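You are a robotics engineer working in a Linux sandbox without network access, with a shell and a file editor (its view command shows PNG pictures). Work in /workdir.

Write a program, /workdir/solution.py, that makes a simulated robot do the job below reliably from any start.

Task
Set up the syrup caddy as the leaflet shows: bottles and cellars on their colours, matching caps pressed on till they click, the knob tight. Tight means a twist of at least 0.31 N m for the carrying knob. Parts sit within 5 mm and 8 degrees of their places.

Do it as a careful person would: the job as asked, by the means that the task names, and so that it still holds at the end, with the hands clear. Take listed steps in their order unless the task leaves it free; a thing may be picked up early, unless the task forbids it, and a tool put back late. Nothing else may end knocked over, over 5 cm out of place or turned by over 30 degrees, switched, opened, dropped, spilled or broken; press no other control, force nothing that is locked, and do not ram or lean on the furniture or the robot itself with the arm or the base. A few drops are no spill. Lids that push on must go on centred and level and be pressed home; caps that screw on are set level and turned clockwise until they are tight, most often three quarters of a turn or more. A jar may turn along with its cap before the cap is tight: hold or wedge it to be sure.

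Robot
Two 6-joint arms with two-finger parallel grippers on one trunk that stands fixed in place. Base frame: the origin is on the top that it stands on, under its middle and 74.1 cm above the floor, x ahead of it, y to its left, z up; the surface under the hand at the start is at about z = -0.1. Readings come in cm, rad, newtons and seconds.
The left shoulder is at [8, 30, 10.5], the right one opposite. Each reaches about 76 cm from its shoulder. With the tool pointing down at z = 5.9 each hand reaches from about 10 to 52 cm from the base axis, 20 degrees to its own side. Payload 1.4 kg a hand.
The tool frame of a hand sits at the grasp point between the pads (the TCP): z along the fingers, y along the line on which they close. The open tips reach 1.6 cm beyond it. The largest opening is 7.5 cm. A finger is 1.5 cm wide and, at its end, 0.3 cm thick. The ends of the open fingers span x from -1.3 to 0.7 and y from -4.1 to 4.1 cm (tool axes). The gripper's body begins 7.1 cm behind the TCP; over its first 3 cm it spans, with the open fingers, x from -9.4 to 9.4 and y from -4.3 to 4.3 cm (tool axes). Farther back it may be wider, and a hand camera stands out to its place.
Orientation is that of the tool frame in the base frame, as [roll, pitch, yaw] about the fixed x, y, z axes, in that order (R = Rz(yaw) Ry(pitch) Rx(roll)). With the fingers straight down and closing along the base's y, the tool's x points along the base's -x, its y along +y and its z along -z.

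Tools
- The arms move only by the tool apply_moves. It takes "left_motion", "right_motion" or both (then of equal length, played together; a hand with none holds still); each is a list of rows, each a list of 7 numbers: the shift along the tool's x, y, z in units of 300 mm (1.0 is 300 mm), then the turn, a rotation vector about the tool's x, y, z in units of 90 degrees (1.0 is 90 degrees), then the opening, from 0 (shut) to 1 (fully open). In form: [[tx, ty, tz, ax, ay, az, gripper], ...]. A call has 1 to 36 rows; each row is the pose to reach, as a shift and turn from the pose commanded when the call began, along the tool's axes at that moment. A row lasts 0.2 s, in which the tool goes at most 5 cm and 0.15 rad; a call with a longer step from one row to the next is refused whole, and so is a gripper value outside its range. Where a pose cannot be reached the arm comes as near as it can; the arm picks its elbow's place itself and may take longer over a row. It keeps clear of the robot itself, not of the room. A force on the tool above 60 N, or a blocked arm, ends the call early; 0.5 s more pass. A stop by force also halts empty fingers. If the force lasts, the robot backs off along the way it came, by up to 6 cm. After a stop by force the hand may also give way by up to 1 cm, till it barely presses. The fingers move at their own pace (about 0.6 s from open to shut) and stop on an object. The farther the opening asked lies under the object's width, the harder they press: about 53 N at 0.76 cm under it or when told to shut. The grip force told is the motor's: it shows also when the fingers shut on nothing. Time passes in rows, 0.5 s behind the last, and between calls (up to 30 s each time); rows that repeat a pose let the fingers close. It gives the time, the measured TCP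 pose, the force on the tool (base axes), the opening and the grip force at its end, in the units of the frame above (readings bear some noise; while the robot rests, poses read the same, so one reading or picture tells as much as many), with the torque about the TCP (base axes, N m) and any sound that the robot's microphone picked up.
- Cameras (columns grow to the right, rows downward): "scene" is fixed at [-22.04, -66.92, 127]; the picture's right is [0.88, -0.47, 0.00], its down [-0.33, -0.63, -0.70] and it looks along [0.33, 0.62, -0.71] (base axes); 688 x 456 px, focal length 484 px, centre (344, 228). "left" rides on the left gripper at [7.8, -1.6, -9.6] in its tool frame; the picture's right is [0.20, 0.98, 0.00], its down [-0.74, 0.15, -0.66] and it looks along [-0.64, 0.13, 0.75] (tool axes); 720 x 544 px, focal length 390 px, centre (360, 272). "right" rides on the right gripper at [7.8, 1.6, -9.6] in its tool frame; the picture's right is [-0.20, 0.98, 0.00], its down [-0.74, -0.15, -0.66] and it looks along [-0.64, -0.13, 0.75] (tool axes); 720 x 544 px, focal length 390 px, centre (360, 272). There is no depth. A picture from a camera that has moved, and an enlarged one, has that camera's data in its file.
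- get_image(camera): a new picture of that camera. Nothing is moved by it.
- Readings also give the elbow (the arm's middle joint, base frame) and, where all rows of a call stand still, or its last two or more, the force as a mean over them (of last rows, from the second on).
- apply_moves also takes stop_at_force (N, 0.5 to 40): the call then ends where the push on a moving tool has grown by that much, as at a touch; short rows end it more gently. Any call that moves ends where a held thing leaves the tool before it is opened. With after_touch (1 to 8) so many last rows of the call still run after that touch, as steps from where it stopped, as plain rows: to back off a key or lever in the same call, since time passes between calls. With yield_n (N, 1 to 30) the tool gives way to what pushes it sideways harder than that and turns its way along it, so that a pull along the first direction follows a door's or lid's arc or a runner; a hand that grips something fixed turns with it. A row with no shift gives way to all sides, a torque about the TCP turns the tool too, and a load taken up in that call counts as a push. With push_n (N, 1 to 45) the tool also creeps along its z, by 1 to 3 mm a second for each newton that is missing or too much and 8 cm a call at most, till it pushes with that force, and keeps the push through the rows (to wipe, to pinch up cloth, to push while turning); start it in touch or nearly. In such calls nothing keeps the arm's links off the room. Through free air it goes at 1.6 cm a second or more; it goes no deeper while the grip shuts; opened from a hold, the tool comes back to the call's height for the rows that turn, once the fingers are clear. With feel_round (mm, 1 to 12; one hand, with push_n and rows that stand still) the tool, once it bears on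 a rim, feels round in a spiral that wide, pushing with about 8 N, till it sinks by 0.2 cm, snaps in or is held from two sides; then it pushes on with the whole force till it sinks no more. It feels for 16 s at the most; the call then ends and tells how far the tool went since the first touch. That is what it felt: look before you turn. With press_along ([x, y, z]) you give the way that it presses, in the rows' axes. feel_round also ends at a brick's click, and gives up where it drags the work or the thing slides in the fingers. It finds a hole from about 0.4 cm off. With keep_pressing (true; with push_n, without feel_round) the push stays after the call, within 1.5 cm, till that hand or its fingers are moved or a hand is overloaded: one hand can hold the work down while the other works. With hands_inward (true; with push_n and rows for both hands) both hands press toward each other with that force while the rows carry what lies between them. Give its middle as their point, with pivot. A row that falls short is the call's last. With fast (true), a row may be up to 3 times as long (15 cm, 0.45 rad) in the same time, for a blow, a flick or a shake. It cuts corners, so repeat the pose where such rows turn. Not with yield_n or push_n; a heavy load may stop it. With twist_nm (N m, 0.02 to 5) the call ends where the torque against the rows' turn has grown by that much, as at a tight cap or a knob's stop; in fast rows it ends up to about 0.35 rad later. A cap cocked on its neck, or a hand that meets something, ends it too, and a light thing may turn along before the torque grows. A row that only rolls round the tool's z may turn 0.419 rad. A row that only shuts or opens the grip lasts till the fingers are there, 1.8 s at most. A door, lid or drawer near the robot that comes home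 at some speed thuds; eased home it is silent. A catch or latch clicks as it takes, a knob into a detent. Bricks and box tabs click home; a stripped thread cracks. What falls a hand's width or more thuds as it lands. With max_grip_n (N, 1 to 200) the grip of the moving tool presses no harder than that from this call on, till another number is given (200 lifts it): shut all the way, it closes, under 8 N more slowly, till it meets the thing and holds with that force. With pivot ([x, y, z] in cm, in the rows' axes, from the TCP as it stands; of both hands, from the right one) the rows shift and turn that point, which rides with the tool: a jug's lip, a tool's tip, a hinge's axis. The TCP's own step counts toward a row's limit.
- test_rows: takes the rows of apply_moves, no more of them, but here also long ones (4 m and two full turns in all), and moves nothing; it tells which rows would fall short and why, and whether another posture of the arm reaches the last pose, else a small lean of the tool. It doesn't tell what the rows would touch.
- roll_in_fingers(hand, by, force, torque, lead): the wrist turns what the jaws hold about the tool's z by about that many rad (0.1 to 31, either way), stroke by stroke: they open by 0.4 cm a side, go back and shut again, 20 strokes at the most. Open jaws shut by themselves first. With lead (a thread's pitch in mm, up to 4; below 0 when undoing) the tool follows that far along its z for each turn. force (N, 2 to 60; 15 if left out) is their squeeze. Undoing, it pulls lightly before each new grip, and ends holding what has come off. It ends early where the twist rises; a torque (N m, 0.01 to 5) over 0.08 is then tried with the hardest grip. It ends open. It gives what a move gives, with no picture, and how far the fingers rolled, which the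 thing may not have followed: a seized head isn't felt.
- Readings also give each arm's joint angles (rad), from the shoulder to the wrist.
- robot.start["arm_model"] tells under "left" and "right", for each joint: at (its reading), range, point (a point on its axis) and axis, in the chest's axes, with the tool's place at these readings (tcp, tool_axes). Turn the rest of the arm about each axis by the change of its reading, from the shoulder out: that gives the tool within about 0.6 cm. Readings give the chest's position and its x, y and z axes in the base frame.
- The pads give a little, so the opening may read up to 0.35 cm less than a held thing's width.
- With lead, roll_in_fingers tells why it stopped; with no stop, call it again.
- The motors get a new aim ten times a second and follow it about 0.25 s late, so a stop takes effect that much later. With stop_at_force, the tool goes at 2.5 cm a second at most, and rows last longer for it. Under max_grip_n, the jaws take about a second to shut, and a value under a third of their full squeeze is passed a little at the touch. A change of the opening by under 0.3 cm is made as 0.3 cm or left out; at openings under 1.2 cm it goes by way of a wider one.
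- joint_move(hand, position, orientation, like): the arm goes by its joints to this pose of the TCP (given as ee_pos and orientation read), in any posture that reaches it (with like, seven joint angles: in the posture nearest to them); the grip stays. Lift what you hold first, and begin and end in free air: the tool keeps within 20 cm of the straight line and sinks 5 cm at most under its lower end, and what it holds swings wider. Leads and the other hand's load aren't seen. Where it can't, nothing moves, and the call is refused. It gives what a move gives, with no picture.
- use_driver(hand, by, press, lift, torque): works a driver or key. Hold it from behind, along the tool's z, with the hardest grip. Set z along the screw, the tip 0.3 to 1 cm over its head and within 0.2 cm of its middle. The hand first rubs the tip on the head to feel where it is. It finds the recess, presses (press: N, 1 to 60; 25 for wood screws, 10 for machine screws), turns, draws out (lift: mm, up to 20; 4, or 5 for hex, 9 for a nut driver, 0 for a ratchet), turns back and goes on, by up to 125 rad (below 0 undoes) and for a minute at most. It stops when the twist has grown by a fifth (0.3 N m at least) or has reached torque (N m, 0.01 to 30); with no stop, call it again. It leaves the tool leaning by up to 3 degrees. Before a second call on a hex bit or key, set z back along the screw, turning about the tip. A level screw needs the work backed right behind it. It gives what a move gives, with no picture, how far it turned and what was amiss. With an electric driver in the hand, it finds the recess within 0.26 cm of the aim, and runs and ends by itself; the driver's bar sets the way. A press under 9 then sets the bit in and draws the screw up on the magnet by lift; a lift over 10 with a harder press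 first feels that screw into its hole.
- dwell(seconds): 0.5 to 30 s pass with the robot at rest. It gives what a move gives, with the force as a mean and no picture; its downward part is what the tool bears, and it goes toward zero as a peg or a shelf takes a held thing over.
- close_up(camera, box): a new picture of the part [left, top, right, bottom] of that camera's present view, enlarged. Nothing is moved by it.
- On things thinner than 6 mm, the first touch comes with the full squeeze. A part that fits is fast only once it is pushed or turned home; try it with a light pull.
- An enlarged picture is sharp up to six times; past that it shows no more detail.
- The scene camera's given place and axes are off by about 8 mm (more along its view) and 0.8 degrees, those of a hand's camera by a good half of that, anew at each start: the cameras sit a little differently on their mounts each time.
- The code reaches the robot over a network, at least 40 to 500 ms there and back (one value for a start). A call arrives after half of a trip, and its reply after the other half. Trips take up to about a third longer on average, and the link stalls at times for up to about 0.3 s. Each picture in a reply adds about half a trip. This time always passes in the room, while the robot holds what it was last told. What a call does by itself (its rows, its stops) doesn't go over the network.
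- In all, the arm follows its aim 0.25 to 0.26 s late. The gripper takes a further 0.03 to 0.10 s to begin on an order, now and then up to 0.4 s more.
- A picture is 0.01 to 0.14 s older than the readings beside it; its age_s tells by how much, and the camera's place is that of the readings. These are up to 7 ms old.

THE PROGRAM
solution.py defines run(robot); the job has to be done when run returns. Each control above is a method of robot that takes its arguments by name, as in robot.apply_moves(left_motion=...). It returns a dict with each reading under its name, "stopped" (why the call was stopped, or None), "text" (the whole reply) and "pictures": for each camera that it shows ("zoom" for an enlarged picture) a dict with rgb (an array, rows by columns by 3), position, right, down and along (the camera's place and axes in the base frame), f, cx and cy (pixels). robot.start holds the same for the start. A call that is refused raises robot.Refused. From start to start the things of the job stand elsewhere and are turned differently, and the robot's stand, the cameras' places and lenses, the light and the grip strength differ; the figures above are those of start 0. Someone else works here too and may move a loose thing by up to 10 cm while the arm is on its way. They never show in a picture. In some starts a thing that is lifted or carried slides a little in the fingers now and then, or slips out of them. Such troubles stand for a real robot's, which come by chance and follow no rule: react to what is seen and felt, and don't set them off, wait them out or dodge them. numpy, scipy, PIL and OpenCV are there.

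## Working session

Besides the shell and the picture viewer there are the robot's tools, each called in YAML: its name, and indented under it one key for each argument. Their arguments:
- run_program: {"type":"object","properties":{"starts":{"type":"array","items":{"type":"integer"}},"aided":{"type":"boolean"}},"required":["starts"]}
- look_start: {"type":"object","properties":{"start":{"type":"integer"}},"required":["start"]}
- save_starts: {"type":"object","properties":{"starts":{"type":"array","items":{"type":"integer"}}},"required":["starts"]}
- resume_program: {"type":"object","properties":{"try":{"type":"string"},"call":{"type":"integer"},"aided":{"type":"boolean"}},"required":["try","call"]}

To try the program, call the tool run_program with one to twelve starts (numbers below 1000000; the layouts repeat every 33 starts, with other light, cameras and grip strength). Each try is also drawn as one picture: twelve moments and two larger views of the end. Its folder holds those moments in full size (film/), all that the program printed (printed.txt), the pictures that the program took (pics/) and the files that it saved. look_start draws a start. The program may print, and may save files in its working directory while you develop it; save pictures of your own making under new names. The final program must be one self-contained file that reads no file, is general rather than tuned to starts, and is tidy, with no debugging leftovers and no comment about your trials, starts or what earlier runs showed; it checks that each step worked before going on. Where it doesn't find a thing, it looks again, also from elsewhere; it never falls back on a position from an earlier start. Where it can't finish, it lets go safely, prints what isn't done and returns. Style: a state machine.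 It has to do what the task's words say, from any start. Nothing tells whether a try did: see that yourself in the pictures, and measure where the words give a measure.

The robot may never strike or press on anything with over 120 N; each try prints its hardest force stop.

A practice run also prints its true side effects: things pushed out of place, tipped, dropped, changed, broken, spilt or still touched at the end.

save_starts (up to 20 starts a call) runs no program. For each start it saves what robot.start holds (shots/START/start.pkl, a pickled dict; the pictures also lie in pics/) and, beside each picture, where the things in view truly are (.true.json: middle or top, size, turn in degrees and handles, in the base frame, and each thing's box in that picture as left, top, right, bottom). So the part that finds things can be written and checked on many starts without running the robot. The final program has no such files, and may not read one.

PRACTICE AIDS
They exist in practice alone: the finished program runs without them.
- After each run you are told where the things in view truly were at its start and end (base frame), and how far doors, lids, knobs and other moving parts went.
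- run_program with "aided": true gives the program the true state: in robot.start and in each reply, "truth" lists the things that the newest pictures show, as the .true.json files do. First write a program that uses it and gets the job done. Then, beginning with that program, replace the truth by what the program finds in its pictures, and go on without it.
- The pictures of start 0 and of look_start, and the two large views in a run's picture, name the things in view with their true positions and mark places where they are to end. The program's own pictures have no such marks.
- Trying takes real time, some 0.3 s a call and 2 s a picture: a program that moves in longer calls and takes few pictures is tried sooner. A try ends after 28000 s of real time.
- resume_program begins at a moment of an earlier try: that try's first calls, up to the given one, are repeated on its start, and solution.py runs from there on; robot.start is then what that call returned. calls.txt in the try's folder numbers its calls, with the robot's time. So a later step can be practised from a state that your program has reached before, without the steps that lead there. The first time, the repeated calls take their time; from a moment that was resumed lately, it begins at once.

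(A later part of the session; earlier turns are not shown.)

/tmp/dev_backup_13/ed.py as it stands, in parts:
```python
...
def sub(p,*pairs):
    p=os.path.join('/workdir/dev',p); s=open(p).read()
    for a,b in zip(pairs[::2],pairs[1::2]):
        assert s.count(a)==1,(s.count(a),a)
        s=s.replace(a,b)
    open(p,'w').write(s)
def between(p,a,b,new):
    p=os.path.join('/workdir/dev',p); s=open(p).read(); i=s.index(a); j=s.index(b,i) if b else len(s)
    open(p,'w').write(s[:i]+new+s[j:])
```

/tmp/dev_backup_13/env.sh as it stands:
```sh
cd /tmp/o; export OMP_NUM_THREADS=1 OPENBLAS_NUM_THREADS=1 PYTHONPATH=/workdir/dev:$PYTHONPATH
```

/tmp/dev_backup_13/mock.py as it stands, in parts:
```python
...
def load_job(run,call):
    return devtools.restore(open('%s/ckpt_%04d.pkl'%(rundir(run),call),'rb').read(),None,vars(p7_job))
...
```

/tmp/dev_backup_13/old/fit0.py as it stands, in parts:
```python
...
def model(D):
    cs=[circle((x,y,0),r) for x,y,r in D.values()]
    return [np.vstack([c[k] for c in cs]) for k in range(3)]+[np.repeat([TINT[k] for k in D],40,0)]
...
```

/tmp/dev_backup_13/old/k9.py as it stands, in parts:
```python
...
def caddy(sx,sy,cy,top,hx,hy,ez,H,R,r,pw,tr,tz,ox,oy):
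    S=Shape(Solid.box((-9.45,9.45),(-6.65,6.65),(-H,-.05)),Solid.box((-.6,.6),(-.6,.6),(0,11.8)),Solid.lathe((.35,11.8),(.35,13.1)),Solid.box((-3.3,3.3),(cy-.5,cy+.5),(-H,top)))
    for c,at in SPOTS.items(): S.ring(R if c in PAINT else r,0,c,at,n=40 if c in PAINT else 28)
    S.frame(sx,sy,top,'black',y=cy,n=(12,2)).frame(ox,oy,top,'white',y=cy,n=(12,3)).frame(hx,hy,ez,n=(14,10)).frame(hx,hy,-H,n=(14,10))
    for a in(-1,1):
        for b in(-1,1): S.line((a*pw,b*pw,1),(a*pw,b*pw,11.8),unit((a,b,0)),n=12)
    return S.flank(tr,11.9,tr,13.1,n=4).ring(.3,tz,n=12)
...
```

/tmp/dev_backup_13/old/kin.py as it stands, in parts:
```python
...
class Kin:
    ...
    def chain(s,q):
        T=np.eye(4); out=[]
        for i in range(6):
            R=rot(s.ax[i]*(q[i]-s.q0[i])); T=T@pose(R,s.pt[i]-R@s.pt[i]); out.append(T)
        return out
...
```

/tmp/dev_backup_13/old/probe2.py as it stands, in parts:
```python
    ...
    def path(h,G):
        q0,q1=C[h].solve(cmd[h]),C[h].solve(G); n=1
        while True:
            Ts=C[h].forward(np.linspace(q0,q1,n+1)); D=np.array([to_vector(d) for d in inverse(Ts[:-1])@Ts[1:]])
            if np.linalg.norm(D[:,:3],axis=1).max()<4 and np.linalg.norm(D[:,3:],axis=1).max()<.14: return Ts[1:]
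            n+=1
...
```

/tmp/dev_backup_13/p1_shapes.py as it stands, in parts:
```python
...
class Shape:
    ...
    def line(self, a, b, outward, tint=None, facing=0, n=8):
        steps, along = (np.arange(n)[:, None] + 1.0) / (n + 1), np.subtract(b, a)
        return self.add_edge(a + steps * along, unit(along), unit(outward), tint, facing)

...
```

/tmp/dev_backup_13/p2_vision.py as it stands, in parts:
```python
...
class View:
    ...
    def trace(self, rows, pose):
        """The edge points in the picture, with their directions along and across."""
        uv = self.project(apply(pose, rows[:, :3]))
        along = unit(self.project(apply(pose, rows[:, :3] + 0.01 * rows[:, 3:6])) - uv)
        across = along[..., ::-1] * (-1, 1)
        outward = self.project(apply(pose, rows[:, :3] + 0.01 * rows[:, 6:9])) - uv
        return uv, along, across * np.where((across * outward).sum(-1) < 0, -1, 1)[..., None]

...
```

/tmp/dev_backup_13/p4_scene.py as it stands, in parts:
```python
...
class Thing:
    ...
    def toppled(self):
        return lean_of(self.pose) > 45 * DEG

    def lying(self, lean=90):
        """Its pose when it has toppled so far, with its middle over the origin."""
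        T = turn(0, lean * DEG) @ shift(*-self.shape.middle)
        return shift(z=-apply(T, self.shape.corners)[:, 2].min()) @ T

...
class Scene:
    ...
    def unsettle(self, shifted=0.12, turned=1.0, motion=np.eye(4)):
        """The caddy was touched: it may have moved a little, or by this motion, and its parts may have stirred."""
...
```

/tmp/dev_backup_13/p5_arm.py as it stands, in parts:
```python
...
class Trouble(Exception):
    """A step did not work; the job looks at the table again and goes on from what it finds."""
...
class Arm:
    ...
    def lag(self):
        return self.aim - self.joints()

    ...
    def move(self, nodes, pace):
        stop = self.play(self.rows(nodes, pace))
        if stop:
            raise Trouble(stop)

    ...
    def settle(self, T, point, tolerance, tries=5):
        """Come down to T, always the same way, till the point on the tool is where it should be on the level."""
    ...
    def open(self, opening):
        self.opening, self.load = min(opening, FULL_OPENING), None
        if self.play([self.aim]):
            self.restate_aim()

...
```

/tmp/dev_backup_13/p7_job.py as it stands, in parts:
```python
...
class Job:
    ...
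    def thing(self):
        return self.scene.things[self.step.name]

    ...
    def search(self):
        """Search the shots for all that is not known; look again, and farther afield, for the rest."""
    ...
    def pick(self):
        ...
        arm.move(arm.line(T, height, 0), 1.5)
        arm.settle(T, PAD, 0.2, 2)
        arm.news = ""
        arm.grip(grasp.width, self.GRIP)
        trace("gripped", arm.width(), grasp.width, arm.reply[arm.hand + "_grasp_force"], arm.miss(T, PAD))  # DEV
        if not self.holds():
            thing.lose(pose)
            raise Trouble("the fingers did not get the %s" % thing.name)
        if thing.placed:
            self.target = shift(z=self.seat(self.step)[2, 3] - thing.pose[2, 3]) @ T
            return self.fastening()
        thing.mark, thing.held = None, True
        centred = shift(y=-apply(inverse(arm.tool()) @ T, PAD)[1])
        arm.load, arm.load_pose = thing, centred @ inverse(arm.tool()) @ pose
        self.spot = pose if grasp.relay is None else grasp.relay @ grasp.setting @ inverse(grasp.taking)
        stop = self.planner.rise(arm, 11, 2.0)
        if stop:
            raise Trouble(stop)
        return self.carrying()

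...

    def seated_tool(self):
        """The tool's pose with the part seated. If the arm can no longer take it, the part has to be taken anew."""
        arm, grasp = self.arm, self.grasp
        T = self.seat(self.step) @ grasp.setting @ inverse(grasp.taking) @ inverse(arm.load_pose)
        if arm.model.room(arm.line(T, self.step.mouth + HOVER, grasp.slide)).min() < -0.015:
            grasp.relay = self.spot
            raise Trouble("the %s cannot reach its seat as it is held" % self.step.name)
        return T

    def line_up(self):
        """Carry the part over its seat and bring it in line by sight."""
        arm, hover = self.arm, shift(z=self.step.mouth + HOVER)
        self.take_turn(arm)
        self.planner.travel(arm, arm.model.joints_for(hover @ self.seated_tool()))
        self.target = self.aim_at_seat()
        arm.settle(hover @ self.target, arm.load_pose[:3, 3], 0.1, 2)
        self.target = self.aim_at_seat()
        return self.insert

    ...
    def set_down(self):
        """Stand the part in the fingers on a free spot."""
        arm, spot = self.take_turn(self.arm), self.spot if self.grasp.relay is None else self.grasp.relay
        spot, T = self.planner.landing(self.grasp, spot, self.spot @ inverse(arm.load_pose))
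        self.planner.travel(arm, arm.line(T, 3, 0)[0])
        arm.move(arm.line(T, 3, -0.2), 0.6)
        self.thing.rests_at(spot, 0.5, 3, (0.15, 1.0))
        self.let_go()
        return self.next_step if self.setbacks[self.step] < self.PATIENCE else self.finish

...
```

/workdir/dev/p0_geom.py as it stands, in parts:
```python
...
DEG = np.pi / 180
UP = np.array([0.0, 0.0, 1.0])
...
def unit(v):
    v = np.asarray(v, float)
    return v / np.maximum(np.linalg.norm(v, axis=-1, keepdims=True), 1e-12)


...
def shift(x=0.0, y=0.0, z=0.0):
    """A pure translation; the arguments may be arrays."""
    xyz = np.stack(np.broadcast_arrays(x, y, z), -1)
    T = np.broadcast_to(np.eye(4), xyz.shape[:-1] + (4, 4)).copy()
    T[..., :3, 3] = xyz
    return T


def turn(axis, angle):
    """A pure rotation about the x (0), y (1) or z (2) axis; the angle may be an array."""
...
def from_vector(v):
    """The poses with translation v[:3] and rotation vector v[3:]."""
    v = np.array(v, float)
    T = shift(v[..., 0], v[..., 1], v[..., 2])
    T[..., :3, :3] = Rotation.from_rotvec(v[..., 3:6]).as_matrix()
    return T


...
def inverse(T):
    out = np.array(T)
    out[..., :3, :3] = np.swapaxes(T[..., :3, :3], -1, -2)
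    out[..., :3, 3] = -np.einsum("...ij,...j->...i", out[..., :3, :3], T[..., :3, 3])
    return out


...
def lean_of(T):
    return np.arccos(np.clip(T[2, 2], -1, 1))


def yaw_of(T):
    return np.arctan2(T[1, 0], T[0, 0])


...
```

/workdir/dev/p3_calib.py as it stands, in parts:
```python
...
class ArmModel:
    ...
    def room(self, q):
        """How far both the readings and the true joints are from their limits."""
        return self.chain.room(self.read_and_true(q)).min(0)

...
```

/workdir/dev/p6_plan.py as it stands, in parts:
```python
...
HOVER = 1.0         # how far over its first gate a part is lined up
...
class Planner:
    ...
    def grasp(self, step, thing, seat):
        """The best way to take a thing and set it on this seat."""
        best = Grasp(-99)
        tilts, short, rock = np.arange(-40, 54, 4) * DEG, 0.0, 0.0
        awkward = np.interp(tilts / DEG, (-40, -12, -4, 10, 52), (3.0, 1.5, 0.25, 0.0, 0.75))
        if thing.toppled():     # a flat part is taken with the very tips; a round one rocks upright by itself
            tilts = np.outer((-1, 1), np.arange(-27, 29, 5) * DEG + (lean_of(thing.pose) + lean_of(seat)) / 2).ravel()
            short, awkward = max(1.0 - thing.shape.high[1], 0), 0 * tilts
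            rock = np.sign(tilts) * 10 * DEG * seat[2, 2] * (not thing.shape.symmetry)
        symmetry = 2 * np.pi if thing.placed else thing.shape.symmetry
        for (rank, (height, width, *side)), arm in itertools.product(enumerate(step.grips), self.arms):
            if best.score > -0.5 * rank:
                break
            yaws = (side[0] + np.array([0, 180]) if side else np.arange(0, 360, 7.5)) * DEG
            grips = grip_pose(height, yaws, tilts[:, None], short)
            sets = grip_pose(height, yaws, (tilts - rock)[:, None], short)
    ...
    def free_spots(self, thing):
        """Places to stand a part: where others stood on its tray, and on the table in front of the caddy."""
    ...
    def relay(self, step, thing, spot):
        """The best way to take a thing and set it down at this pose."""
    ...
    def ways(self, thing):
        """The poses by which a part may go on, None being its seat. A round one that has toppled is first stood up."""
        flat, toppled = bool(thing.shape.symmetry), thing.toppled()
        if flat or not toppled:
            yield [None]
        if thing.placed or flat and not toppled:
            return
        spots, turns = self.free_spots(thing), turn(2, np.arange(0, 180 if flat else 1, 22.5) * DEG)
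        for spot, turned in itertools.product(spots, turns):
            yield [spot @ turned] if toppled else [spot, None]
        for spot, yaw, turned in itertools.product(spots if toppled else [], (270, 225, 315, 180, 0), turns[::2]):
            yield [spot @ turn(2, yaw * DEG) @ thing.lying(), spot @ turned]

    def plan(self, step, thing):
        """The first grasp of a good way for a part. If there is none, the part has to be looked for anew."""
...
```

```bash
cd /workdir/dev; cat p4_scene.py
```

```text
from p3_calib import *  # DEV


# --------------------------------------------------------------- the scene

class Thing:
    """One part of the caddy. Its landmark is None while it is held or not found."""

    def __init__(self, name, shape, rest=TRAY_FLOOR, unevenness=(0.03, 0.15)):
        self.name, self.shape, self.rest, self.unevenness = name, shape, rest, unevenness
        self.rim = TRAY_RIMS[not name.endswith(("cap", "bottle", "cellar"))]
        self.wobble = 2.5 if name == "sign" else 0.5    # by how many degrees it may lean on its seat
        self.parts = [self]                         # the things that it is made of
        self.mark, self.held = None, False
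        self.last_seen = None                       # where it was when it got lost
        self.placed, self.fastened = False, False   # on the caddy; screwed tight or clicked home there

    @property
    def pose(self):
        return self.mark.pose

    def rests_at(self, pose, shifted, turned, unevenness=None):
        """From now on it is expected at the pose, give or take so many cm and degrees on the level."""
        height, lean = unevenness or self.unevenness
        self.mark = Landmark(pose, level_spread(pose, (shifted, shifted, height), (lean, lean, turned)))
        self.held = False

    def toppled(self):
        return lean_of(self.pose) > 45 * DEG

    def lying(self, lean=90):
        """Its pose when it has toppled so far, with its middle over the origin."""
        T = turn(0, lean * DEG) @ shift(*-self.shape.middle)
        return shift(z=-apply(T, self.shape.corners)[:, 2].min()) @ T

    def lose(self, pose):
        self.mark, self.held, self.placed, self.last_seen = None, False, False, pose


def make_things():
    """The caddy's base, its plate and the other parts, the easiest to tell apart first."""
    return ([Thing("caddy", caddy_shape(), BASE_HEIGHT, (0.02, 0.05)),
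             Thing("guide plate", plate_shape(), TRAY_RIBS, (0.25, 2.0))]
            + [Thing(colour + " cap", cap_shape(colour)) for colour in PAINT]
            + [Thing(colour + " bottle", bottle_shape(colour)) for colour in PAINT]
            + [Thing("knob", knob_shape()), Thing("sign", sign_shape(), unevenness=(0.05, 2.0)),
               Thing("short spacer", spacer_shape(SHORT_SPACER)), Thing("long spacer", spacer_shape(LONG_SPACER)),
               Thing("black cellar", cellar_shape()), Thing("white cellar", cellar_shape())])


class Chart:
    """What several shots show on level planes over the table."""

    STEP, CORNER, SIZE = 0.17, np.array([8.0, -66.0]), (330, 750)

    def __init__(self, shots):
        self.shots, self.maps = [(shot, shot.view.free(shot.own_hand())) for shot in shots], {}
        self.xy = np.moveaxis(np.indices(self.SIZE), 0, -1) * self.STEP + self.CORNER

    def blur(self, image, cm):
        return cv2.GaussianBlur(image, (0, 0), cm / self.STEP)

    def ring_response(self, image, r):
        """How well the image's edges run round each point at this radius."""
        dy, dx = np.gradient(self.blur(image, 0.7 * self.STEP), axis=(0, 1))
        power = (dx * dx + dy * dy).sum(-1) + (1.5 + 0.007 * image.sum(-1)) ** 2
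        offset = np.arange(-int(r / self.STEP) - 2, int(r / self.STEP) + 3)
        place = offset[None] + 1j * offset[:, None]
        ring = np.exp(-(np.abs(place) - r / self.STEP) ** 2 / 0.8)
        ring = ring / ring.sum() * np.exp(2j * np.angle(place))
        return (cv2.filter2D((dx * dx - dy * dy).sum(-1) / power, -1, ring.real)
                + cv2.filter2D(2 * (dx * dy).sum(-1) / power, -1, ring.imag))

    def response(self, image, paint, r):
        if paint in PAINT:
            return has_paint(image, *PAINT[paint]).astype(np.float32)
        if paint:
            grey = image.mean(-1)
            return np.clip(3 * (grey - self.blur(grey, 0.6)) / (grey + 30), 0, 1)
        return self.ring_response(image, r)

    def clue_map(self, clue):
        if clue not in self.maps:
            paint, r, z = clue
            total, weights = np.zeros((2,) + self.SIZE, np.float32)
            for shot, free in self.shots:
                camera = shot.camera()
                xy = self.xy + r * unit(camera[:2, 3] - self.xy) if paint and r else self.xy
                unturn = inverse(camera)
                points = xy @ unturn[:3, :2].T + unturn[:3, 2] * z + unturn[:3, 3]
                uv = shot.view.project(points).astype(np.float32)
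                pixel = (points * points).sum(-1) / (shot.view.f * max(camera[2, 3] - z, 1.0))
                weight = cv2.remap(free, uv, None, cv2.INTER_LINEAR) * np.minimum(0.15 / pixel, 1) ** 2
                if weight.max() < 0.1:
                    continue
                part = ndimage.find_objects((weight > 0.03).astype(int))[0]
                image = shot.view.sample(uv[part])
                if min(image.shape[:2]) > 8:
                    total[part] += weight[part] * cv2.dilate(self.response(image, paint, r), np.ones((3, 3)))
                    weights[part] += weight[part]
            mean = total / (weights + 0.15)
            if paint:
                mean = self.blur(mean ** 2, 0.2) - self.blur(mean ** 2, 2.0) if r else self.blur(mean ** 2, 0.7)
            self.maps[clue] = mean
        return self.maps[clue]

    def candidates(self, clues, symmetry, z, taken=(), count=8):
        """The most likely poses of a thing with these clues that stands at this height, outside the taken circles."""
        best, heading = np.full(self.SIZE, -1.0, np.float32), np.zeros(self.SIZE)
        for yaw in np.arange(0, max(symmetry, 0.01), 3 * DEG):
            score = 0
            for (paint, r, height), at in clues:
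                row, column = apply(turn(2, yaw), at)[:2] / self.STEP
                score += cv2.warpAffine(self.clue_map((paint, r, round(z + height, 2))),
                                        np.array([[1, 0, -column], [0, 1, -row]]), self.SIZE[::-1])
            heading[score > best], best = yaw, np.maximum(best, score)
        poses = []
        for centre, radius in taken:
            best[np.linalg.norm(self.xy - centre, axis=-1) < radius] = -1
        for _ in range(count):
            k = np.unravel_index(best.argmax(), self.SIZE)
            if best[k] > 0.12 * len(clues):
                poses.append(shift(*self.xy[k], z) @ turn(2, heading[k]))
            best[np.linalg.norm(self.xy - self.xy[k], axis=-1) < 1.5] = -1
        return poses


class Scene:
    """The things on the table, kept up to date from the shots."""

    # The share of a shape's edges that has to show: to end a search, anywhere, and where it is expected.
    SURE, GOOD, FAIR = 0.72, 0.55, 0.4

    def __init__(self, start):
        self.calibration = Calibration(start)
        self.things = {thing.name: thing for thing in make_things()}
        self.caddy = self.things["caddy"]
        self.caddy.placed, self.caddy.rim = True, None
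        self.adrift = False     # the caddy, with all on it, is not where it was

    def resting(self):
        return [thing for thing in self.things.values() if thing.mark]

    def missing(self):
        return [thing for thing in self.things.values() if not thing.mark and not thing.held]

    def assembly(self):
        return [thing for thing in self.resting() if thing.placed]

    def whole(self):
        """The caddy and all on it, as one thing."""
        shape = Group([(thing.shape, inverse(self.caddy.pose) @ thing.pose) for thing in self.assembly()])
        whole = Thing("caddy", shape, BASE_HEIGHT, self.caddy.unevenness)
        whole.parts = self.assembly()
        return whole

    def blockers(self, shot, skip=(), extra=()):
        unturn = inverse(shot.camera())
        return [shot.own_hand(), *extra] + [(thing.shape, unturn @ thing.pose, 0.12)
                                            for thing in self.resting() if thing not in skip]

    def unhidden(self, eye, points):
        """Which points are not behind any thing; points within a thing count as its own."""
        clear = np.ones(len(points), bool)
        for thing in self.resting():
            local = apply(inverse(thing.pose), np.vstack([points, eye]))
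            clear &= ~thing.shape.hides(local[-1], local[:-1], 0.0) | (thing.shape.distance(local[:-1]) < 0.05)
        return clear

    def clashes(self, thing, pose):
        """Whether a part at this pose would be well inside another one; the plate with its holes does not count."""
        core = apply(pose, 0.7 * thing.shape.skin(1.1) + 0.3 * thing.shape.middle)
        return any((other.shape.distance(apply(inverse(other.pose), core)) < 0).mean() > 0.1
                   for other in self.resting() if other.name != "guide plate")

    def match(self, shot, thing, pose, covariance, reach, extra=()):
        """Fit a thing near a pose (in the table's frame); None if too little of it can show there."""
        view, shape = shot.view, thing.shape
        level, pose = inverse(pose) @ shift(*pose[:3, 3]), inverse(shot.camera()) @ pose
        distance = np.linalg.norm(apply(pose, shape.middle))
        if distance > 55 or not view.inside(view.project(apply(pose, shape.corners))).any():
            return None
        blockers = self.blockers(shot, thing.parts, extra)
        if len(view.outline(shape, pose, blockers)) < 30:
            return None
        step = max(2.0 * distance / view.f, reach / 8)
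        yaw = min(3 * np.sqrt(covariance[5, 5]), 0.2) if shape.symmetry else 0
        offsets = level @ grid(step, reach, reach, yaw=yaw, lever=shape.high[:2].max()) @ inverse(level)
        fit = view.locate(shape, pose, blockers, covariance, offsets, step)
        return fit if fit.seen >= 25 else None

    def follow(self, shot, extra=()):
        """Find the caddy and all on it as one body, so that its hidden parts keep up when it has slid; then each."""
        old, whole = self.caddy.pose, self.whole()
        stayed = self.match(shot, whole, old, spread(0.03, 0.1), 0.0, extra)
        slid = self.match(shot, whole, old, spread((0.6, 0.6, 0.05), (0.15, 0.15, 3)), 1.2, extra)
        trace("follow", *[f and (f.seen, round(float(f.quality), 2), to_vector(inverse(old) @ shot.camera() @ f.pose) / np.r_[1, 1, 1, DEG, DEG, DEG]) for f in (stayed, slid)])  # DEV
        if stayed and slid and slid.seen > 100 and slid.quality > max(0.5, stayed.quality):
            motion = upright(shot.camera() @ slid.pose, 0) @ inverse(upright(old, 0))
            if np.linalg.norm(apply(motion @ old - old, whole.shape.corners), axis=1).max() > 0.3:
                trace("SLID")  # DEV
                self.unsettle(motion=motion)
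        return self.observe(shot, self.assembly(), extra)

    def observe(self, shot, things=None, extra=()):
        """Find known things in a shot and learn from them; gives the fits of those that should show."""
        fits, accepted = {}, {}
        known = [thing for thing in self.resting() if not (self.adrift and thing.placed)]
        for thing in known if things is None else things:
            doubt = self.calibration.doubt(shot, thing.mark)
            reach = np.clip(2.5 * np.sqrt(doubt[0, 0] + doubt[1, 1]) + 0.2, 0.35, 1.5)
            fit = self.match(shot, thing, thing.pose, doubt + spread((0.15, 0.15, 0.02), 0.15), reach, extra)
            if fit is None:
                continue
            fits[thing] = fit
            if fit.quality > self.GOOD:
                expected = inverse(shot.camera()) @ thing.pose
                moved = np.linalg.norm((inverse(expected) @ fit.pose)[:2, 3]) > 0.2
                if moved and self.calibration.surprise(fit, expected, doubt) > 30:
                    trace("renewed", thing.name, (inverse(expected) @ fit.pose)[:3, 3], fit.quality)  # DEV
                    if fit.quality < 0.7 or fit.seen < 50:
                        continue
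                    thing.rests_at(thing.pose, 0.5, 3)
                accepted[thing.mark] = fit
        self.calibration.add(shot, accepted)
        return fits

    def review(self, fits, wanted=None):
        """Give up the places of things that should show in a shot and do not; True if all is as it was."""
        lost = [thing for thing, fit in fits.items() if not thing.placed
                and (fit.quality < 0.45 if thing is wanted else fit.quality < 0.3 and fit.seen > 60)]
        for thing in lost:
            thing.lose(thing.pose)
        members = [fit for thing, fit in fits.items() if thing.placed]
        seen = sum(fit.seen for fit in members)
        self.adrift |= sum(fit.seen * fit.quality for fit in members) < 0.45 * seen - 15
        trace("review", [(t.name, f.seen, round(float(f.quality), 2)) for t, f in fits.items() if f.quality < 0.6], seen, seen and sum(fit.seen * fit.quality for fit in members) / seen)  # DEV
        return not self.adrift and not lost

    def support(self, thing, pose, shots, sway=0.5, views=0):
        """How well the shots, at least so many, bear out that the thing is at about this pose; the pose they give."""
        height, lean = thing.unevenness
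        covariance = level_spread(pose, (0.5, 0.5, height + 0.15), (lean + sway, lean + sway, 3))
        fits = [(shot, self.match(shot, thing, pose, covariance, 0.6)) for shot in shots]
        fits = [(shot.camera() @ fit.pose, fit) for shot, fit in fits if fit]
        weights = np.array([fit.seen * fit.quality ** 3 for _, fit in fits])
        if weights.sum() < 1 or sum(fit.quality > 0.45 for _, fit in fits) < views:
            return 0.0, pose
        mean = weights @ np.array([to_vector(inverse(pose) @ place) for place, _ in fits]) / weights.sum()
        score = weights.sum() / (sum(fit.seen * fit.quality ** 2 for _, fit in fits) + 10)
        if any(clue[0] in PAINT for clue, _ in thing.shape.clues):
            paint = np.concatenate([fit.paint for _, fit in fits])
            score *= min(1.0, 2.5 * paint.sum() / (len(paint) + 8))
        return score, pose @ from_vector(mean)

    def support_askew(self, thing, pose, shots):
        """The same for a part that has come down near this pose with one side on something, such as a tray's rim."""
        middle = shift(*apply(pose, thing.shape.middle))
        leans = from_vector(np.c_[np.zeros((6, 3)), 13 * DEG * circle(6)])
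        results = [self.support(thing, start, shots, 5) for start in middle @ leans @ inverse(middle) @ pose]
        _, pose = self.support(thing, max(results, key=lambda result: result[0])[1], shots, 3)
        return self.support(thing, pose, shots)

    def find(self, thing, chart):
        """Search the chart for a thing; gives its pose or None."""
        taken = [(other.pose[:2, 3], other.shape.high[:2].min() + min(thing.shape.high[1], 1.0))
                 for other in self.resting() if other not in thing.parts]
        shots = [shot for shot, _ in chart.shots]
        results = [(0.0, None, 0.0)]
        for z in dict.fromkeys([thing.rest] if thing.last_seen is None else [thing.rest, TRAY_FLOOR, 0.0]):
            for pose in chart.candidates(thing.shape.clues, thing.shape.symmetry, z, taken):
                if results[-1][0] < self.SURE:
                    results.append((*self.support(thing, pose, shots), z))
        trace("find", thing.name, [(round(float(r[0]), 2), r[1][:2, 3].round(1).tolist()) for r in results[1:]])  # DEV
        score, pose, z = max(results, key=lambda result: result[0])
        if thing.last_seen is not None and 0.25 < score < self.SURE:
            rival, askew = self.support_askew(thing, pose, shots)
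            trace("askew", rival, askew[:3, 3], lean_of(askew) / DEG, true_of(thing.name))  # DEV
            if rival > max(score + 0.15, 0.65):
                return askew
        if score < self.GOOD:
            return None
        pose = upright(pose, z)
        on_its_head = 180 in thing.shape.leans and self.support(thing, pose @ thing.lying(180), shots)[0] > score
        return None if on_its_head else pose

    def find_over(self, thing, seat, height, shots):
        """Search the shots for a part on this seat or, less likely, up to so far over it; the sign may be cocked."""
        leans = (0, -8, 8, -16, 16, -24, 24) if thing.name == "sign" else [0]
        results = [self.support(thing, shift(z=z) @ seat @ turn(1, lean * DEG), shots[-6:])
                   for z in np.arange(0, height + 0.3, 0.5) for lean in leans]
        trace("over", thing.name, [(round(float(s), 2), (inverse(seat) @ p)[:3, 3].round(1).tolist(), round(lean_of(p) / DEG)) for s, p in sorted(results, key=lambda r: -r[0])[:4]])  # DEV
        score, pose = max(results, key=lambda result: result[0] + 0.1 * (result is results[0]))
        if score > self.FAIR:
            thing.rests_at(pose, 0.2, 2, (0.2, 2 * thing.wobble))
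            for shot in shots:
                self.observe(shot, [thing])

    def sweep(self, thing, shots, centre, radius, leans, height, sway):
        """The likely poses, best first, of a part that leans by one of these angles on the level round the centre.

        It may be off by this height, and by a sway of so many degrees."""
        tiles = [(x, y, 0) for x, y in itertools.product(range(-24, 25, 8), repeat=2) if np.hypot(x, y) < radius]
        counts = [24 if thing.shape.symmetry else 1 + int(23 * np.sin(lean * DEG)) for lean in leans]
        turns = [turn(2, 2 * np.pi * k / n) @ thing.lying(lean) for lean, n in zip(leans, counts) for k in range(n)]
        fits = []
        for shot, tile, turned in itertools.product(shots, tiles, turns):
            pose = shift(*np.add(centre, tile)) @ turned
            fit = self.match(shot, thing, pose, level_spread(pose, (9, 9, height), (sway, sway, 8)), 4.0)
            if fit and fit.quality > 0.25 and not self.clashes(thing, shot.camera() @ fit.pose):
                fits.append((fit.quality * fit.seen / (fit.seen + 20), shot.camera() @ fit.pose))
        return [pose for _, pose in sorted(fits, key=lambda fit: -fit[0])]

    def rank(self, thing, poses, shots, least, views):
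        """The poses, refined and best first, that reach this score and show in so many of the shots."""
        results = [self.support(thing, self.support(thing, pose, shots, 4)[1], shots, 1, views) for pose in poses]
        trace("rank", thing.name, views, [(round(float(s), 2), p[:3, 3].round(1).tolist(), p[:3, 2].round(1).tolist()) for s, p in sorted(results, key=lambda r: -r[0])[:6]])  # DEV
        return [pose for score, pose in sorted(results, key=lambda result: -result[0]) if score > least]

    def toppled_poses(self, thing, shots, centre, radius):
        """Where a part may lie on the ground within this radius of a point."""
        poses = self.sweep(thing, shots[-3:], (*centre, TRAY_FLOOR), radius, thing.shape.leans, 0.4, 4)
        return self.rank(thing, poses[:15], shots, 0.5, 1)

    def caught_poses(self, thing, shots):
        """Where a part may lean or lie on the caddy."""
        def touches(pose):
            return any(other.shape.distance(apply(inverse(other.pose) @ pose, thing.shape.skin(1.1))).min() < 0.8
                       for other in self.assembly())

        plate, leans = self.things["guide plate"], np.arange(0, max(thing.shape.leans, default=0) + 10, 22.5)
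        deck = plate if plate.placed else self.caddy
        poses = self.sweep(thing, shots, deck.pose[:3, 3], 12, leans, 1.5, 9)
        return list(itertools.islice(filter(touches, poses), 30))

    def confirm(self, thing, poses, shots):
        """Take the best of these poses for a fallen part's, if at least two of the shots bear it out."""
        for pose in self.rank(thing, poses, shots, self.GOOD, 2)[:1]:
            thing.rests_at(self.read_sign(thing, pose, shots) if thing.name == "sign" else pose, 0.4, 4, (0.4, 4))
            for shot in shots:
                self.observe(shot, [thing])

    def read_sign(self, sign, pose, shots):
        """The pose of the lying sign, or that pose end for end: the one that has light gaps between the words."""
        middle, lightness = shift(*sign.shape.middle), np.zeros(2)
        ways = middle @ turn(1, np.array([0, np.pi])) @ inverse(middle)
        for shot in shots:
            fit = self.match(shot, sign, pose, spread(0.3, 3), 0.5)
            if fit and fit.quality > self.GOOD:
                gaps = apply(fit.pose @ ways, WORD_GAPS)
                shown = np.all([shot.view.visible(points, self.blockers(shot)) for points in gaps], 0)
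                lightness += shot.view.sample(shot.view.project(gaps)).mean(2) @ shown
                trace("reads", lightness)  # DEV
        return pose @ ways[lightness.argmax()]

    def sight_caddy(self, shot):
        """Find the bare caddy in one shot, however poorly the arm is known, and learn from it."""
        caddy, view, camera = self.caddy, shot.view, shot.camera()
        best = Fit(None)
        for pose in Chart([shot]).candidates(caddy.shape.clues, 2 * np.pi, BASE_HEIGHT, count=3):
            fit = Fit(inverse(camera) @ pose)
            for reach in (22, 12, 5):
                fit = view.fit(caddy.shape, fit.pose, [shot.own_hand()], spread(3, 8), reach=reach)
            best = fit if fit.seen >= 100 and fit.quality > best.quality else best
        trace("sight caddy", best.quality, best.seen)  # DEV
        if best.quality < 0.65 or lean_of(camera @ best.pose) > 15 * DEG:
            return False
        if not caddy.mark or self.calibration.surprise(best, inverse(camera) @ caddy.pose,
                                                       self.calibration.doubt(shot, caddy.mark)) > 30:
            trace("new caddy mark", (camera @ best.pose)[:3, 3])  # DEV
            caddy.rests_at(upright(camera @ best.pose, BASE_HEIGHT), 5, 15)
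        self.calibration.add(shot, {caddy.mark: best})
        return True

    def find_assembly(self, shots):
        """Search the shots for the caddy with all that is on it."""
        pose = self.find(self.whole(), Chart(shots))
        self.adrift = pose is None
        if not self.adrift:
            trace("assembly", pose[:2, 3], yaw_of(pose) / DEG, true_of("caddy"))  # DEV
            self.unsettle(0.4, 3.0, pose @ inverse(upright(self.caddy.pose, BASE_HEIGHT)))
            for shot in shots:
                self.observe(shot, self.assembly())

    def find_load(self, shot, thing, pose):
        """Fit a held thing that was at this pose in the tool frame; it may have slid or swung between the pads."""
        view, expected = shot.view, inverse(shot.model.eye()) @ pose
        firm = self.match(shot, thing, shot.camera() @ expected, spread(0.1, (0.7, 0.7, 1.5)), 0.4)
        if firm is None:
            return None
        x, _, z = -shot.model.tool(shot.q)[2, :3]
        pad = inverse(pose) @ shift(*PAD) @ turn(1, np.arctan2(x, z))     # its z points down, the way that things slide
        loose = adjoint(pad) @ spread((0.12, 0.1, 0.8), (0.7, 8.0, 1.5)) @ adjoint(pad).T
        offsets = pad @ grid(0.15, x=0.45, z=1.5, pitch=16 * DEG, lever=thing.shape.reach) @ inverse(pad)
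        for sunk in (0.0, 2.0) if firm.quality < self.GOOD else (0.0,):
            lower = expected @ pad @ shift(z=sunk) @ inverse(pad)
            slid = view.locate(thing.shape, lower, self.blockers(shot), loose, offsets, 0.15)
            trace("in hand", *[(f.seen, round(float(f.quality), 2), to_vector(inverse(expected @ pad) @ f.pose @ pad) / np.r_[1, 1, 1, DEG, DEG, DEG]) for f in (firm, slid)], true_of(thing.name))  # DEV
            if slid.quality > max(firm.quality + max(0.08, 5 / firm.seen), self.GOOD) and slid.seen > 0.6 * firm.seen:
                return slid
        return firm

    def brightness(self, thing, shots):
        """How light the near side of a cellar looks."""
        levels = []
        for shot in shots:
            camera = shot.camera()
            bearing = np.arctan2(*(camera[:2, 3] - thing.pose[:2, 3])[::-1])
            side = [(1.55 * np.cos(bearing + a), 1.55 * np.sin(bearing + a), z)
                    for a in (-0.6, -0.3, 0, 0.3, 0.6) for z in (1.5, 2.5, 3.5, 4.5)]
            points = apply(inverse(camera), thing.pose[:3, 3] + side)
            points = points[shot.view.visible(points, self.blockers(shot, [thing]))]
            if len(points):
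                levels.extend(shot.view.sample(shot.view.project(points)[None])[0].mean(1))
        return np.median(levels) if levels else np.nan

    def search_table(self, things, shots):
        """Search the shots for things that are not known, and learn from those that are found."""
        chart, found = Chart(shots), []
        for thing in things:
            pose = self.find(thing, chart)
            if pose is not None:
                lean = thing.unevenness[1] + 0.5 + 0.15 * lean_of(pose) / DEG
                thing.rests_at(pose, 0.4, 3, None if thing.last_seen is None else (0.3, lean))
                found.append(thing)
        dark, light = self.things["black cellar"], self.things["white cellar"]
        if (dark in found or light in found) and all(cellar.mark and not cellar.placed for cellar in (dark, light)):
            if self.brightness(dark, shots) > self.brightness(light, shots):
                dark.mark, light.mark = light.mark, dark.mark
            trace("cellars", [self.brightness(t, shots) for t in (dark, light) if t.mark])  # DEV
        for shot in shots:
            self.observe(shot, found)

    def unsettle(self, shifted=0.12, turned=1.0, motion=np.eye(4)):
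        """The caddy was touched: it may have moved a little, or by this motion, and its parts may have stirred."""
        self.caddy.rests_at(motion @ self.caddy.pose, shifted, turned)
        twisted = turned * (0.25 if self.things["knob"].fastened else 1.0)
        for thing in self.assembly():
            if thing is not self.caddy:
                stir = spread((0.4 * shifted, 0.4 * shifted, 0.04), (thing.wobble, thing.wobble, twisted))
                if thing.mark not in self.calibration.columns:
                    stir = np.maximum(stir, np.diag(np.diag(thing.mark.covariance)))
                thing.mark = Landmark(motion @ thing.pose, stir, self.caddy.mark)
```

```bash
cd /workdir/dev; cat /tmp/o/a13.py; cat mock.py; cat ed.py; cat devtools.py; cat judge.py
```

```text
from mock import *
import re,os
for d in sorted(glob.glob('/workdir/runs/060_*')+glob.glob('/workdir/runs/059_*')+glob.glob('/workdir/runs/063_*')):
    if not os.path.exists(d+'/trace.txt'): continue
    call=int(re.search(r'\[(\d+)\|[^\n]*===== pick sign',open(d+'/trace.txt').read()).group(1)); b=os.path.basename(d)
    o=[]
    for a in range(-180,180,20):
        job,label=load_job('%s:%s'%(b[:3],b[9:]),call); P=job.scene.caddy.pose
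        c=shift(*P[:3,3]); job.scene.unsettle(motion=c@turn(2,a*DEG-yaw_of(P)-np.pi/2)@inverse(c))
        g=job.planner.grasp(job.step,job.thing,job.seat(job.step)); o.append('%s%4.1f'%(g.arm.hand[0] if g.arm else '-',min(-g.score,99)))
    print('%2d'%(int(b[9:])%33),P[:2,3].round(),'%4d'%(wrap(yaw_of(P)+np.pi/2)/DEG),job.thing.pose[:2,3].round(),*o,flush=True)
"""Offline helpers: a kinematic stand-in for the robot, and loading of saved shots."""
import devtools,builtins,pickle,glob,time
builtins.STOP='-'
from p7_job import *
import p7_job
from common import *
from devtools import NAMES
builtins.checkpoint=lambda job,label: None
class Mock:
    class Refused(Exception): pass
    def __init__(s,n):
        s.start=start(n); s.cmd={h:read_pose(s.start,h) for h in HANDS}; s.r={k:v for k,v in s.start.items() if k!='pictures'}; s.r['text']=''; s.rows=0; s.calls=0
        s.mount={h:inverse(s.cmd[h])@camera_pose(s.start['pictures'][h]) for h in HANDS}; s.held={h:0 for h in HANDS}
    def reply(s):
        for h in HANDS:
            s.r[h+'_ee_pos']=s.cmd[h][:3,3].tolist(); s.r[h+'_orientation']=Rotation.from_matrix(s.cmd[h][:3,:3]).as_euler('xyz').tolist()
        s.calls+=1; s.r['t']=s.rows*.2+s.calls*.65; return dict(s.r)
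    def apply_moves(s,**kw):
        for h in HANDS:
            if h+'_motion' in kw:
                R=np.array(kw[h+'_motion']); assert 1<=len(R)<=36; T=s.cmd[h]@from_vector(R[:,:6]*Arm.ROW_UNITS); A=np.concatenate([s.cmd[h][None],T]); D=to_vector(inverse(A[:-1])@A[1:])
                assert np.linalg.norm(D[:,:3],axis=1).max()<5 and np.linalg.norm(D[:,3:],axis=1).max()<.15,(np.linalg.norm(D[:,3:],axis=1).max())
                s.cmd[h]=T[-1]; s.rows+=len(R); s.r[h+'_gripper_width']=max(R[-1,6]*7.5,s.held[h])
        return s.reply()
    def joint_move(s,hand,position,orientation,like): 
        s.cmd[hand]=read_pose({hand+'_ee_pos':position,hand+'_orientation':orientation},hand); return s.reply()
    def get_image(s,camera):
        C=s.cmd[camera]@s.mount[camera]
        return {'pictures':{camera:dict(s.start['pictures'][camera],position=C[:3,3],right=C[:3,0],down=C[:3,1],along=C[:3,2])}}
def oracle(job,n):
    devtools._STATE['truth']=truth(n)
    for name,t in job.scene.things.items():
        p=true_of(name)
        if p is not None: t.rests_at(shift(p[0],p[1],t.rest)@turn(2,p[3]*DEG),.1,1)
def rundir(run):
    a,_,b=str(run).partition(':'); return glob.glob('/workdir/runs/%03d_start%s'%(int(a),b or '*'))[0]
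def load_job(run,call):
    return devtools.restore(open('%s/ckpt_%04d.pkl'%(rundir(run),call),'rb').read(),None,vars(p7_job))
def load_raw(run,n):
    d=pickle.load(open('%s/shot_%03d.pkl'%(rundir(run),n),'rb')); d['pic']['rgb']=cv2.imdecode(d['pic']['rgb'],1); return d
def load_shot(run,n,scene):
    d=load_raw(run,n); s=Shot(d['pic'],scene.calibration.models[d['hand']],d['aim'],d['width']); s.raw=d; devtools._STATE['truth']=d['truth']; return s
def draw(shot,items,scale=2,blockers=None):
    im=cv2.resize(shot.view.rgb[...,::-1].copy(),None,fx=scale,fy=scale,interpolation=cv2.INTER_CUBIC)
    for shape,pose,col,bl in items:
        rows=shot.view.outline(shape,pose,bl)
        for u in (shot.view.project(apply(pose,rows[:,:3]))+.5)*scale-.5: cv2.circle(im,tuple(np.round(u*16).astype(int)),18,col,-1,cv2.LINE_AA,4)
    return im
def draw_scene(shot,scene,scale=2,extra=()):
    U=inverse(shot.camera()@shot.slip)
    return draw(shot,[(t.shape,U@t.pose,(255,0,255),scene.blockers(shot,[t],[(e[0],e[1],0) for e in extra])) for t in scene.resting()]+[(e[0],e[1],(0,255,255),[shot.own_hand()]) for e in extra],scale)
import os
def sub(p,*pairs):
    p=os.path.join('/workdir/dev',p); s=open(p).read()
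    for a,b in zip(pairs[::2],pairs[1::2]):
        assert s.count(a)==1,(s.count(a),a)
        s=s.replace(a,b)
    open(p,'w').write(s)
def between(p,a,b,new):
    p=os.path.join('/workdir/dev',p); s=open(p).read(); i=s.index(a); j=s.index(b,i) if b else len(s)
    open(p,'w').write(s[:i]+new+s[j:])
# development aids (not part of the final program)
import pickle, time as _time, builtins, io, base64, zlib, copy, sys, os
import numpy as np, cv2
np.set_printoptions(precision=2, suppress=True, linewidth=220)
_LOG=[]; _T0=_time.time(); _STATE={'t':0,'calls':0,'n':0,'truth':{},'file':None,'live':False}
def _fmt(a):
    if isinstance(a,(float,np.floating)): return '%.2f'%a
    return str(a)
def trace(*a):
    line='[%d|%.0f|%.0f] '%(_STATE['calls'],_STATE['t'],_time.process_time())+' '.join(map(_fmt,a))
    if _STATE['live']:
        with open('trace.txt','a') as f: f.write(line+'\n')
    else: print(line)
def heard(arm):
    r=arm.reply; _STATE['t']=r['t']
    extra=[l for l in r['text'].split('\n') if l.strip() and not l.startswith(('left_','right_','chest','t:','stops so far','left joints allow','right joints allow'))]
    if extra: trace('   heard',extra)
def keep(arm,picture):
    _STATE['n']+=1
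    d=dict(hand=arm.hand,aim=arm.aim,width=arm.width(),pic=dict(picture,rgb=cv2.imencode('.png',picture['rgb'])[1]),truth=copy.deepcopy(_STATE['truth']),
           load=arm.load and arm.load.name,load_pose=arm.load_pose,errors=arm.model.errors.copy(),mount=arm.model.mount)
    pickle.dump(d,open('shot_%03d.pkl'%_STATE['n'],'wb')); trace('shot',_STATE['n'],arm.hand)
NAMES={'caddy':'syrup caddy base','yellow bottle':'maple syrup bottle','red bottle':'cherry syrup bottle','blue bottle':'blueberry syrup bottle','green bottle':'apple syrup bottle',
 'white cellar':'small salt cellar','black cellar':'small pepper cellar','guide plate':'guide plate','short spacer':'short spacer','long spacer':'long spacer','sign':'hotcake sign','knob':'carrying knob',
 **{c+' cap':c+' pour cap' for c in('yellow','red','blue','green')}}
def true_of(name):
    t=_STATE['truth'].get(NAMES[name])
    if not t: return None
    p=np.array(t['centre'][:2]+[t['foot_top_z'][0]],float)
    if name=='caddy':
        a=np.radians(t['yaw']); p[:2]-=0.8*np.array([-np.sin(a),np.cos(a)])
    return np.r_[p,t['yaw'],t['tilt']]
class Counting:
    def __init__(self,robot):
        self._r=robot; self.start=robot.start; self.Refused=robot.Refused; _STATE['live']=True; self._note(robot.start)
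    def _note(self,r):
        for t in r.get('truth') or []:
            if 'size' in t: _STATE['truth'][t['name']]=t
    def __getattr__(self,name):
        if name.startswith('_'): raise AttributeError(name)
        def call(**kw):
            _STATE['calls']+=1; r=getattr(self._r,name)(**kw); self._note(r); return r
        return call
class _Pickler(pickle.Pickler):
    def persistent_id(self,o):
        if isinstance(o,Counting): return ('robot',)
        if isinstance(o,type) and _G.get(o.__name__) is o and o.__module__==_G['Job'].__module__: return ('class',o.__name__)
        if type(o).__name__=='View': return ('view',o.f,tuple(o.centre))
        if type(o).__name__=='Step': return ('step',o.name)
        if type(o).__name__=='Shape': return ('shape',self.shapes[id(o)])
def checkpoint(job,label):
    b=io.BytesIO(); p=_Pickler(b); p.shapes={id(t.shape):n for n,t in job.scene.things.items()}
    for arm in job.arms: arm.reply={k:v for k,v in arm.reply.items() if k!='pictures'}
    if label=='next_step':
        for s in job.scene.calibration.shots: s.view=None
    p.dump((job,label,dict(_STATE))); open('ckpt_%04d.pkl'%_STATE['calls'],'wb').write(b.getvalue()); trace('=====',label,job.step and job.step.name)
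    if label in('survey','report'):
        import resource; trace('memory',resource.getrusage(0).ru_maxrss/1024)
def restore(data,robot,g):
    class R: start=None
    shapes={t.name:t.shape for t in g['make_things']()}
    class U(pickle.Unpickler):
        def persistent_load(self,i):
            if i[0]=='robot': return robot
            if i[0]=='class': return g[i[1]]
            if i[0]=='view': return g['View'](dict(rgb=np.zeros((544,720,3),np.uint8),f=i[1],cx=i[2][0]+.5,cy=i[2][1]+.5))
            if i[0]=='step': return next(s for s in g['STEPS'] if s.name==i[1])
            return shapes[i[1]]
    def _set(self,d):
        if 'pose' in d: d['place']=d.pop('pose'); d['carrier']=None
        self.__dict__.update(d)
    g['Landmark'].__setstate__=_set
    job,label,state=U(io.BytesIO(data)).load(); state.pop('live'); _STATE.update(state)
    for t in job.scene.things.values(): t.wobble=2.5 if t.name=='sign' else .5
    job.planner.__dict__.setdefault('barred',{a:[] for a in job.arms})
    if not hasattr(job.planner,'yard'):
        import collections; job.planner.yard=None
        if not hasattr(job.planner,'stands'): job.planner.stands=collections.defaultdict(list); job.planner.trays={}
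        if job.planner.footprints: job.planner.fence()
    if job.grasp: job.grasp.__dict__.setdefault('tried',[])
    return job,label
_G=globals()
for _n in('trace','heard','keep','true_of','checkpoint'): setattr(builtins,_n,globals()[_n])
"""judge.py RUN : final errors by the last known truth (aided runs)"""
from mock import *
import sys,os
for d in sorted(glob.glob('/workdir/runs/%03d_start*'%int(sys.argv[1])),key=lambda d:int(d.split('start')[-1])):
    n=d.split('start')[-1]; last=sorted(glob.glob(d+'/ckpt_*'))[-1]; job,_=load_job('%s:%s'%(sys.argv[1],n),int(last[-8:-4]))
    c=true_of('caddy'); C=shift(c[0],c[1],c[2]+1.2)@turn(2,c[3]*DEG); out=[]
    for st in STEPS:
        k=st.name.split(); at=np.r_[SPOTS[k[0]],CAP_SEAT*(k[1]=='cap')] if k[0] in SPOTS else st.seat[:3,3]
        p=true_of(st.name); e=apply(inverse(C),p[:3])-at
        out.append((np.linalg.norm(e),p[4],st.name))
    print(n,'plate yaw',wrap(true_of('guide plate')[3]-c[3],180),' '.join('%s %.2f/%d'%(s,e,t) for e,t,s in sorted(out)[::-1] if e>.25 or t>2))
```

```bash
cd /workdir/dev; cp -r /workdir/dev /tmp/dev_backup_14; python - <<'E'
from ed import *
between('p7_job.py','    def seated_tool(self):','    def line_up(self):','''    def seated_tool(self):
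        """The tool's pose with the part seated. At the end of the arm's reach, the part leans a little towards it."""
        arm, grasp, seat = self.arm, self.grasp, self.seat(self.step)
        T = shift(*-seat[:3, 3]) @ seat @ grasp.setting @ inverse(grasp.taking) @ inverse(arm.load_pose)
        for lean in np.outer(np.linspace(0, 2 * DEG, 5), unit(np.cross(UP, arm.chain.foot - seat[:3, 3]))):
            leaning = from_vector(np.r_[seat[:3, 3], lean]) @ T
            if arm.model.room(arm.line(leaning, self.step.mouth + HOVER, grasp.slide)).min() > -0.015:
                if lean.any(): trace("LEANS", lean / DEG)  # DEV
                return leaning
        grasp.relay = self.spot
        raise Trouble("the %s cannot reach its seat as it is held" % self.step.name)

''')
sub('p7_job.py','''        arm.move(arm.line(T, 3, -0.2), 0.6)
''','''        arm.settle(shift(z=1.6) @ T, arm.load_pose[:3, 3], 0.1, 2)
        arm.move(arm.line(T, 1.6, -0.15) + arm.lag(), 0.6)
''')
sub('p6_plan.py','''        if thing.toppled():     # a flat part is taken with the very tips; a round one rocks upright by itself
            tilts = np.outer((-1, 1), np.arange(-27, 29, 5) * DEG + (lean_of(thing.pose) + lean_of(seat)) / 2).ravel()
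''','''        lean = (lean_of(thing.pose) + lean_of(seat)) / 2
        if lean > 22.5 * DEG:   # a flat part that lies is held with the very tips; a round one rocks upright by itself
            tilts = np.outer((-1, 1), np.arange(-27, 29, 5) * DEG + lean).ravel()
''','''        if thing.placed or flat and not toppled:
            return
        spots, turns = self.free_spots(thing), turn(2, np.arange(0, 180 if flat else 1, 22.5) * DEG)
        for spot, turned in itertools.product(spots, turns):
            yield [spot @ turned] if toppled else [spot, None]
''','''        if thing.placed:
            return
        spots, turns = self.free_spots(thing), turn(2, np.arange(0, 180 if flat else 1, 22.5) * DEG)
        if flat and not toppled:
            turns = turn(2, np.arange(0, 360, 22.5) * DEG) @ thing.lying()
        for spot, turned in itertools.product(spots, turns):
            yield [spot @ turned] if toppled else [spot, None]
''')
E
cat > /tmp/o/a14.py <<'E'
from mock import *
import re,os
for d in sorted(glob.glob('/workdir/runs/060_*')+glob.glob('/workdir/runs/059_*')+glob.glob('/workdir/runs/063_*'))[::2]:
    if not os.path.exists(d+'/trace.txt'): continue
    call=int(re.search(r'\[(\d+)\|[^\n]*===== pick sign',open(d+'/trace.txt').read()).group(1)); b=os.path.basename(d)
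    for a in range(-180,180,20):
        job,label=load_job('%s:%s'%(b[:3],b[9:]),call); P=job.scene.caddy.pose
        c=shift(*P[:3,3]); job.scene.unsettle(motion=c@turn(2,a*DEG-yaw_of(P)-np.pi/2)@inverse(c))
        g=job.planner.grasp(job.step,job.thing,job.seat(job.step))
        if g.score<-3:
            t=time.time()
            try:
                h=job.planner.plan(job.step,job.thing); r=(round(h.score,1),h.note,None if h.relay is None else (h.relay[:3,3].round(1),h.relay[:3,2].round(1)))
            except Trouble: r='none'
            print(b,int(b[9:])%33,P[:2,3].round(),a,round(g.score,1),r,'%.1fs'%(time.time()-t),flush=True)
E
. ./env.sh; timeout 500 python a14.py
```

```text
059_start240 9 [29.  5.] 40 -3.2 (np.float64(-1.9), 'right rank 0 score -0.26 tilt 20 take -0.02 set -0.06 slide 0.0', (array([17.,  0.,  0.]), array([0., 0., 1.]))) 11.8s
059_start240 9 [29.  5.] 60 -3.2 (np.float64(-2.2), 'right rank 0 score -0.52 tilt 32 take -0.04 set -0.09 slide 0.0', (array([17.,  0.,  0.]), array([0., 0., 1.]))) 11.3s
059_start244 13 [32. -2.] 40 -35.9 (np.float64(-2.3), 'right rank 0 score -0.84 tilt -4 take -0.28 set -0.31 slide 0.0', (array([17., -4.,  0.]), array([0., 0., 1.]))) 9.6s
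059_start248 17 [29.  4.] 60 -15.7 (np.float64(-2.6), 'right rank 0 score -0.68 tilt -4 take -0.24 set -0.19 slide 0.0', (array([ 29.6, -14. ,   0.4]), array([0., 0., 1.]))) 6.2s
060_start264 0 [24.  1.] 60 -17.8 (np.float64(-2.6), 'right rank 0 score -1.13 tilt 24 take -0.58 set -0.29 slide 0.0', (array([17., -8.,  0.]), array([0., 0., 1.]))) 4.4s
060_start276 12 [30.  5.] 40 -3.4 (np.float64(-1.8), 'right rank 0 score -0.28 tilt 20 take -0.05 set -0.05 slide 0.0', (array([17.,  0.,  0.]), array([0., 0., 1.]))) 5.9s
060_start276 12 [30.  5.] 60 -3.4 (np.float64(-2.1), 'right rank 0 score -0.61 tilt 32 take -0.09 set -0.13 slide 0.0', (array([17.,  0.,  0.]), array([0., 0., 1.]))) 5.6s
060_start280 16 [26.  7.] 60 -3.4 (np.float64(-2.0), 'right rank 0 score -0.28 tilt 12 take -0.00 set -0.24 slide 0.0', (array([17.,  0.,  0.]), array([0., 0., 1.]))) 10.4s
060_start280 16 [26.  7.] 80 -3.5 (np.float64(-2.3), 'right rank 0 score -0.40 tilt 28 take -0.01 set -0.07 slide 0.0', (array([17.,  0.,  0.]), array([0., 0., 1.]))) 10.9s
060_start283 19 [37. -1.] 40 -14.9 (np.float64(-1.9), 'right rank 0 score -0.10 tilt 8 take -0.03 set -0.03 slide 0.0', (array([20.,  0.,  0.]), array([0., 0., 1.]))) 9.6s
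063_start58 25 [39.  2.] 20 -13.2 (np.float64(-2.1), 'right rank 0 score -0.09 tilt 8 take -0.03 set -0.03 slide 0.0', (array([23.,  4.,  0.]), array([0., 0., 1.]))) 5.0s
063_start58 25 [39.  2.] 40 -13.1 (np.float64(-1.9), 'right rank 0 score -0.09 tilt 8 take -0.03 set -0.03 slide 0.0', (array([23.,  4.,  0.]), array([0., 0., 1.]))) 5.2s
063_start58 25 [39.  2.] 60 -13.1 (np.float64(-1.9), 'right rank 0 score -0.31 tilt 12 take -0.04 set -0.23 slide 0.0', (array([23.,  4.,  0.]), array([0., 0., 1.]))) 5.4s
```

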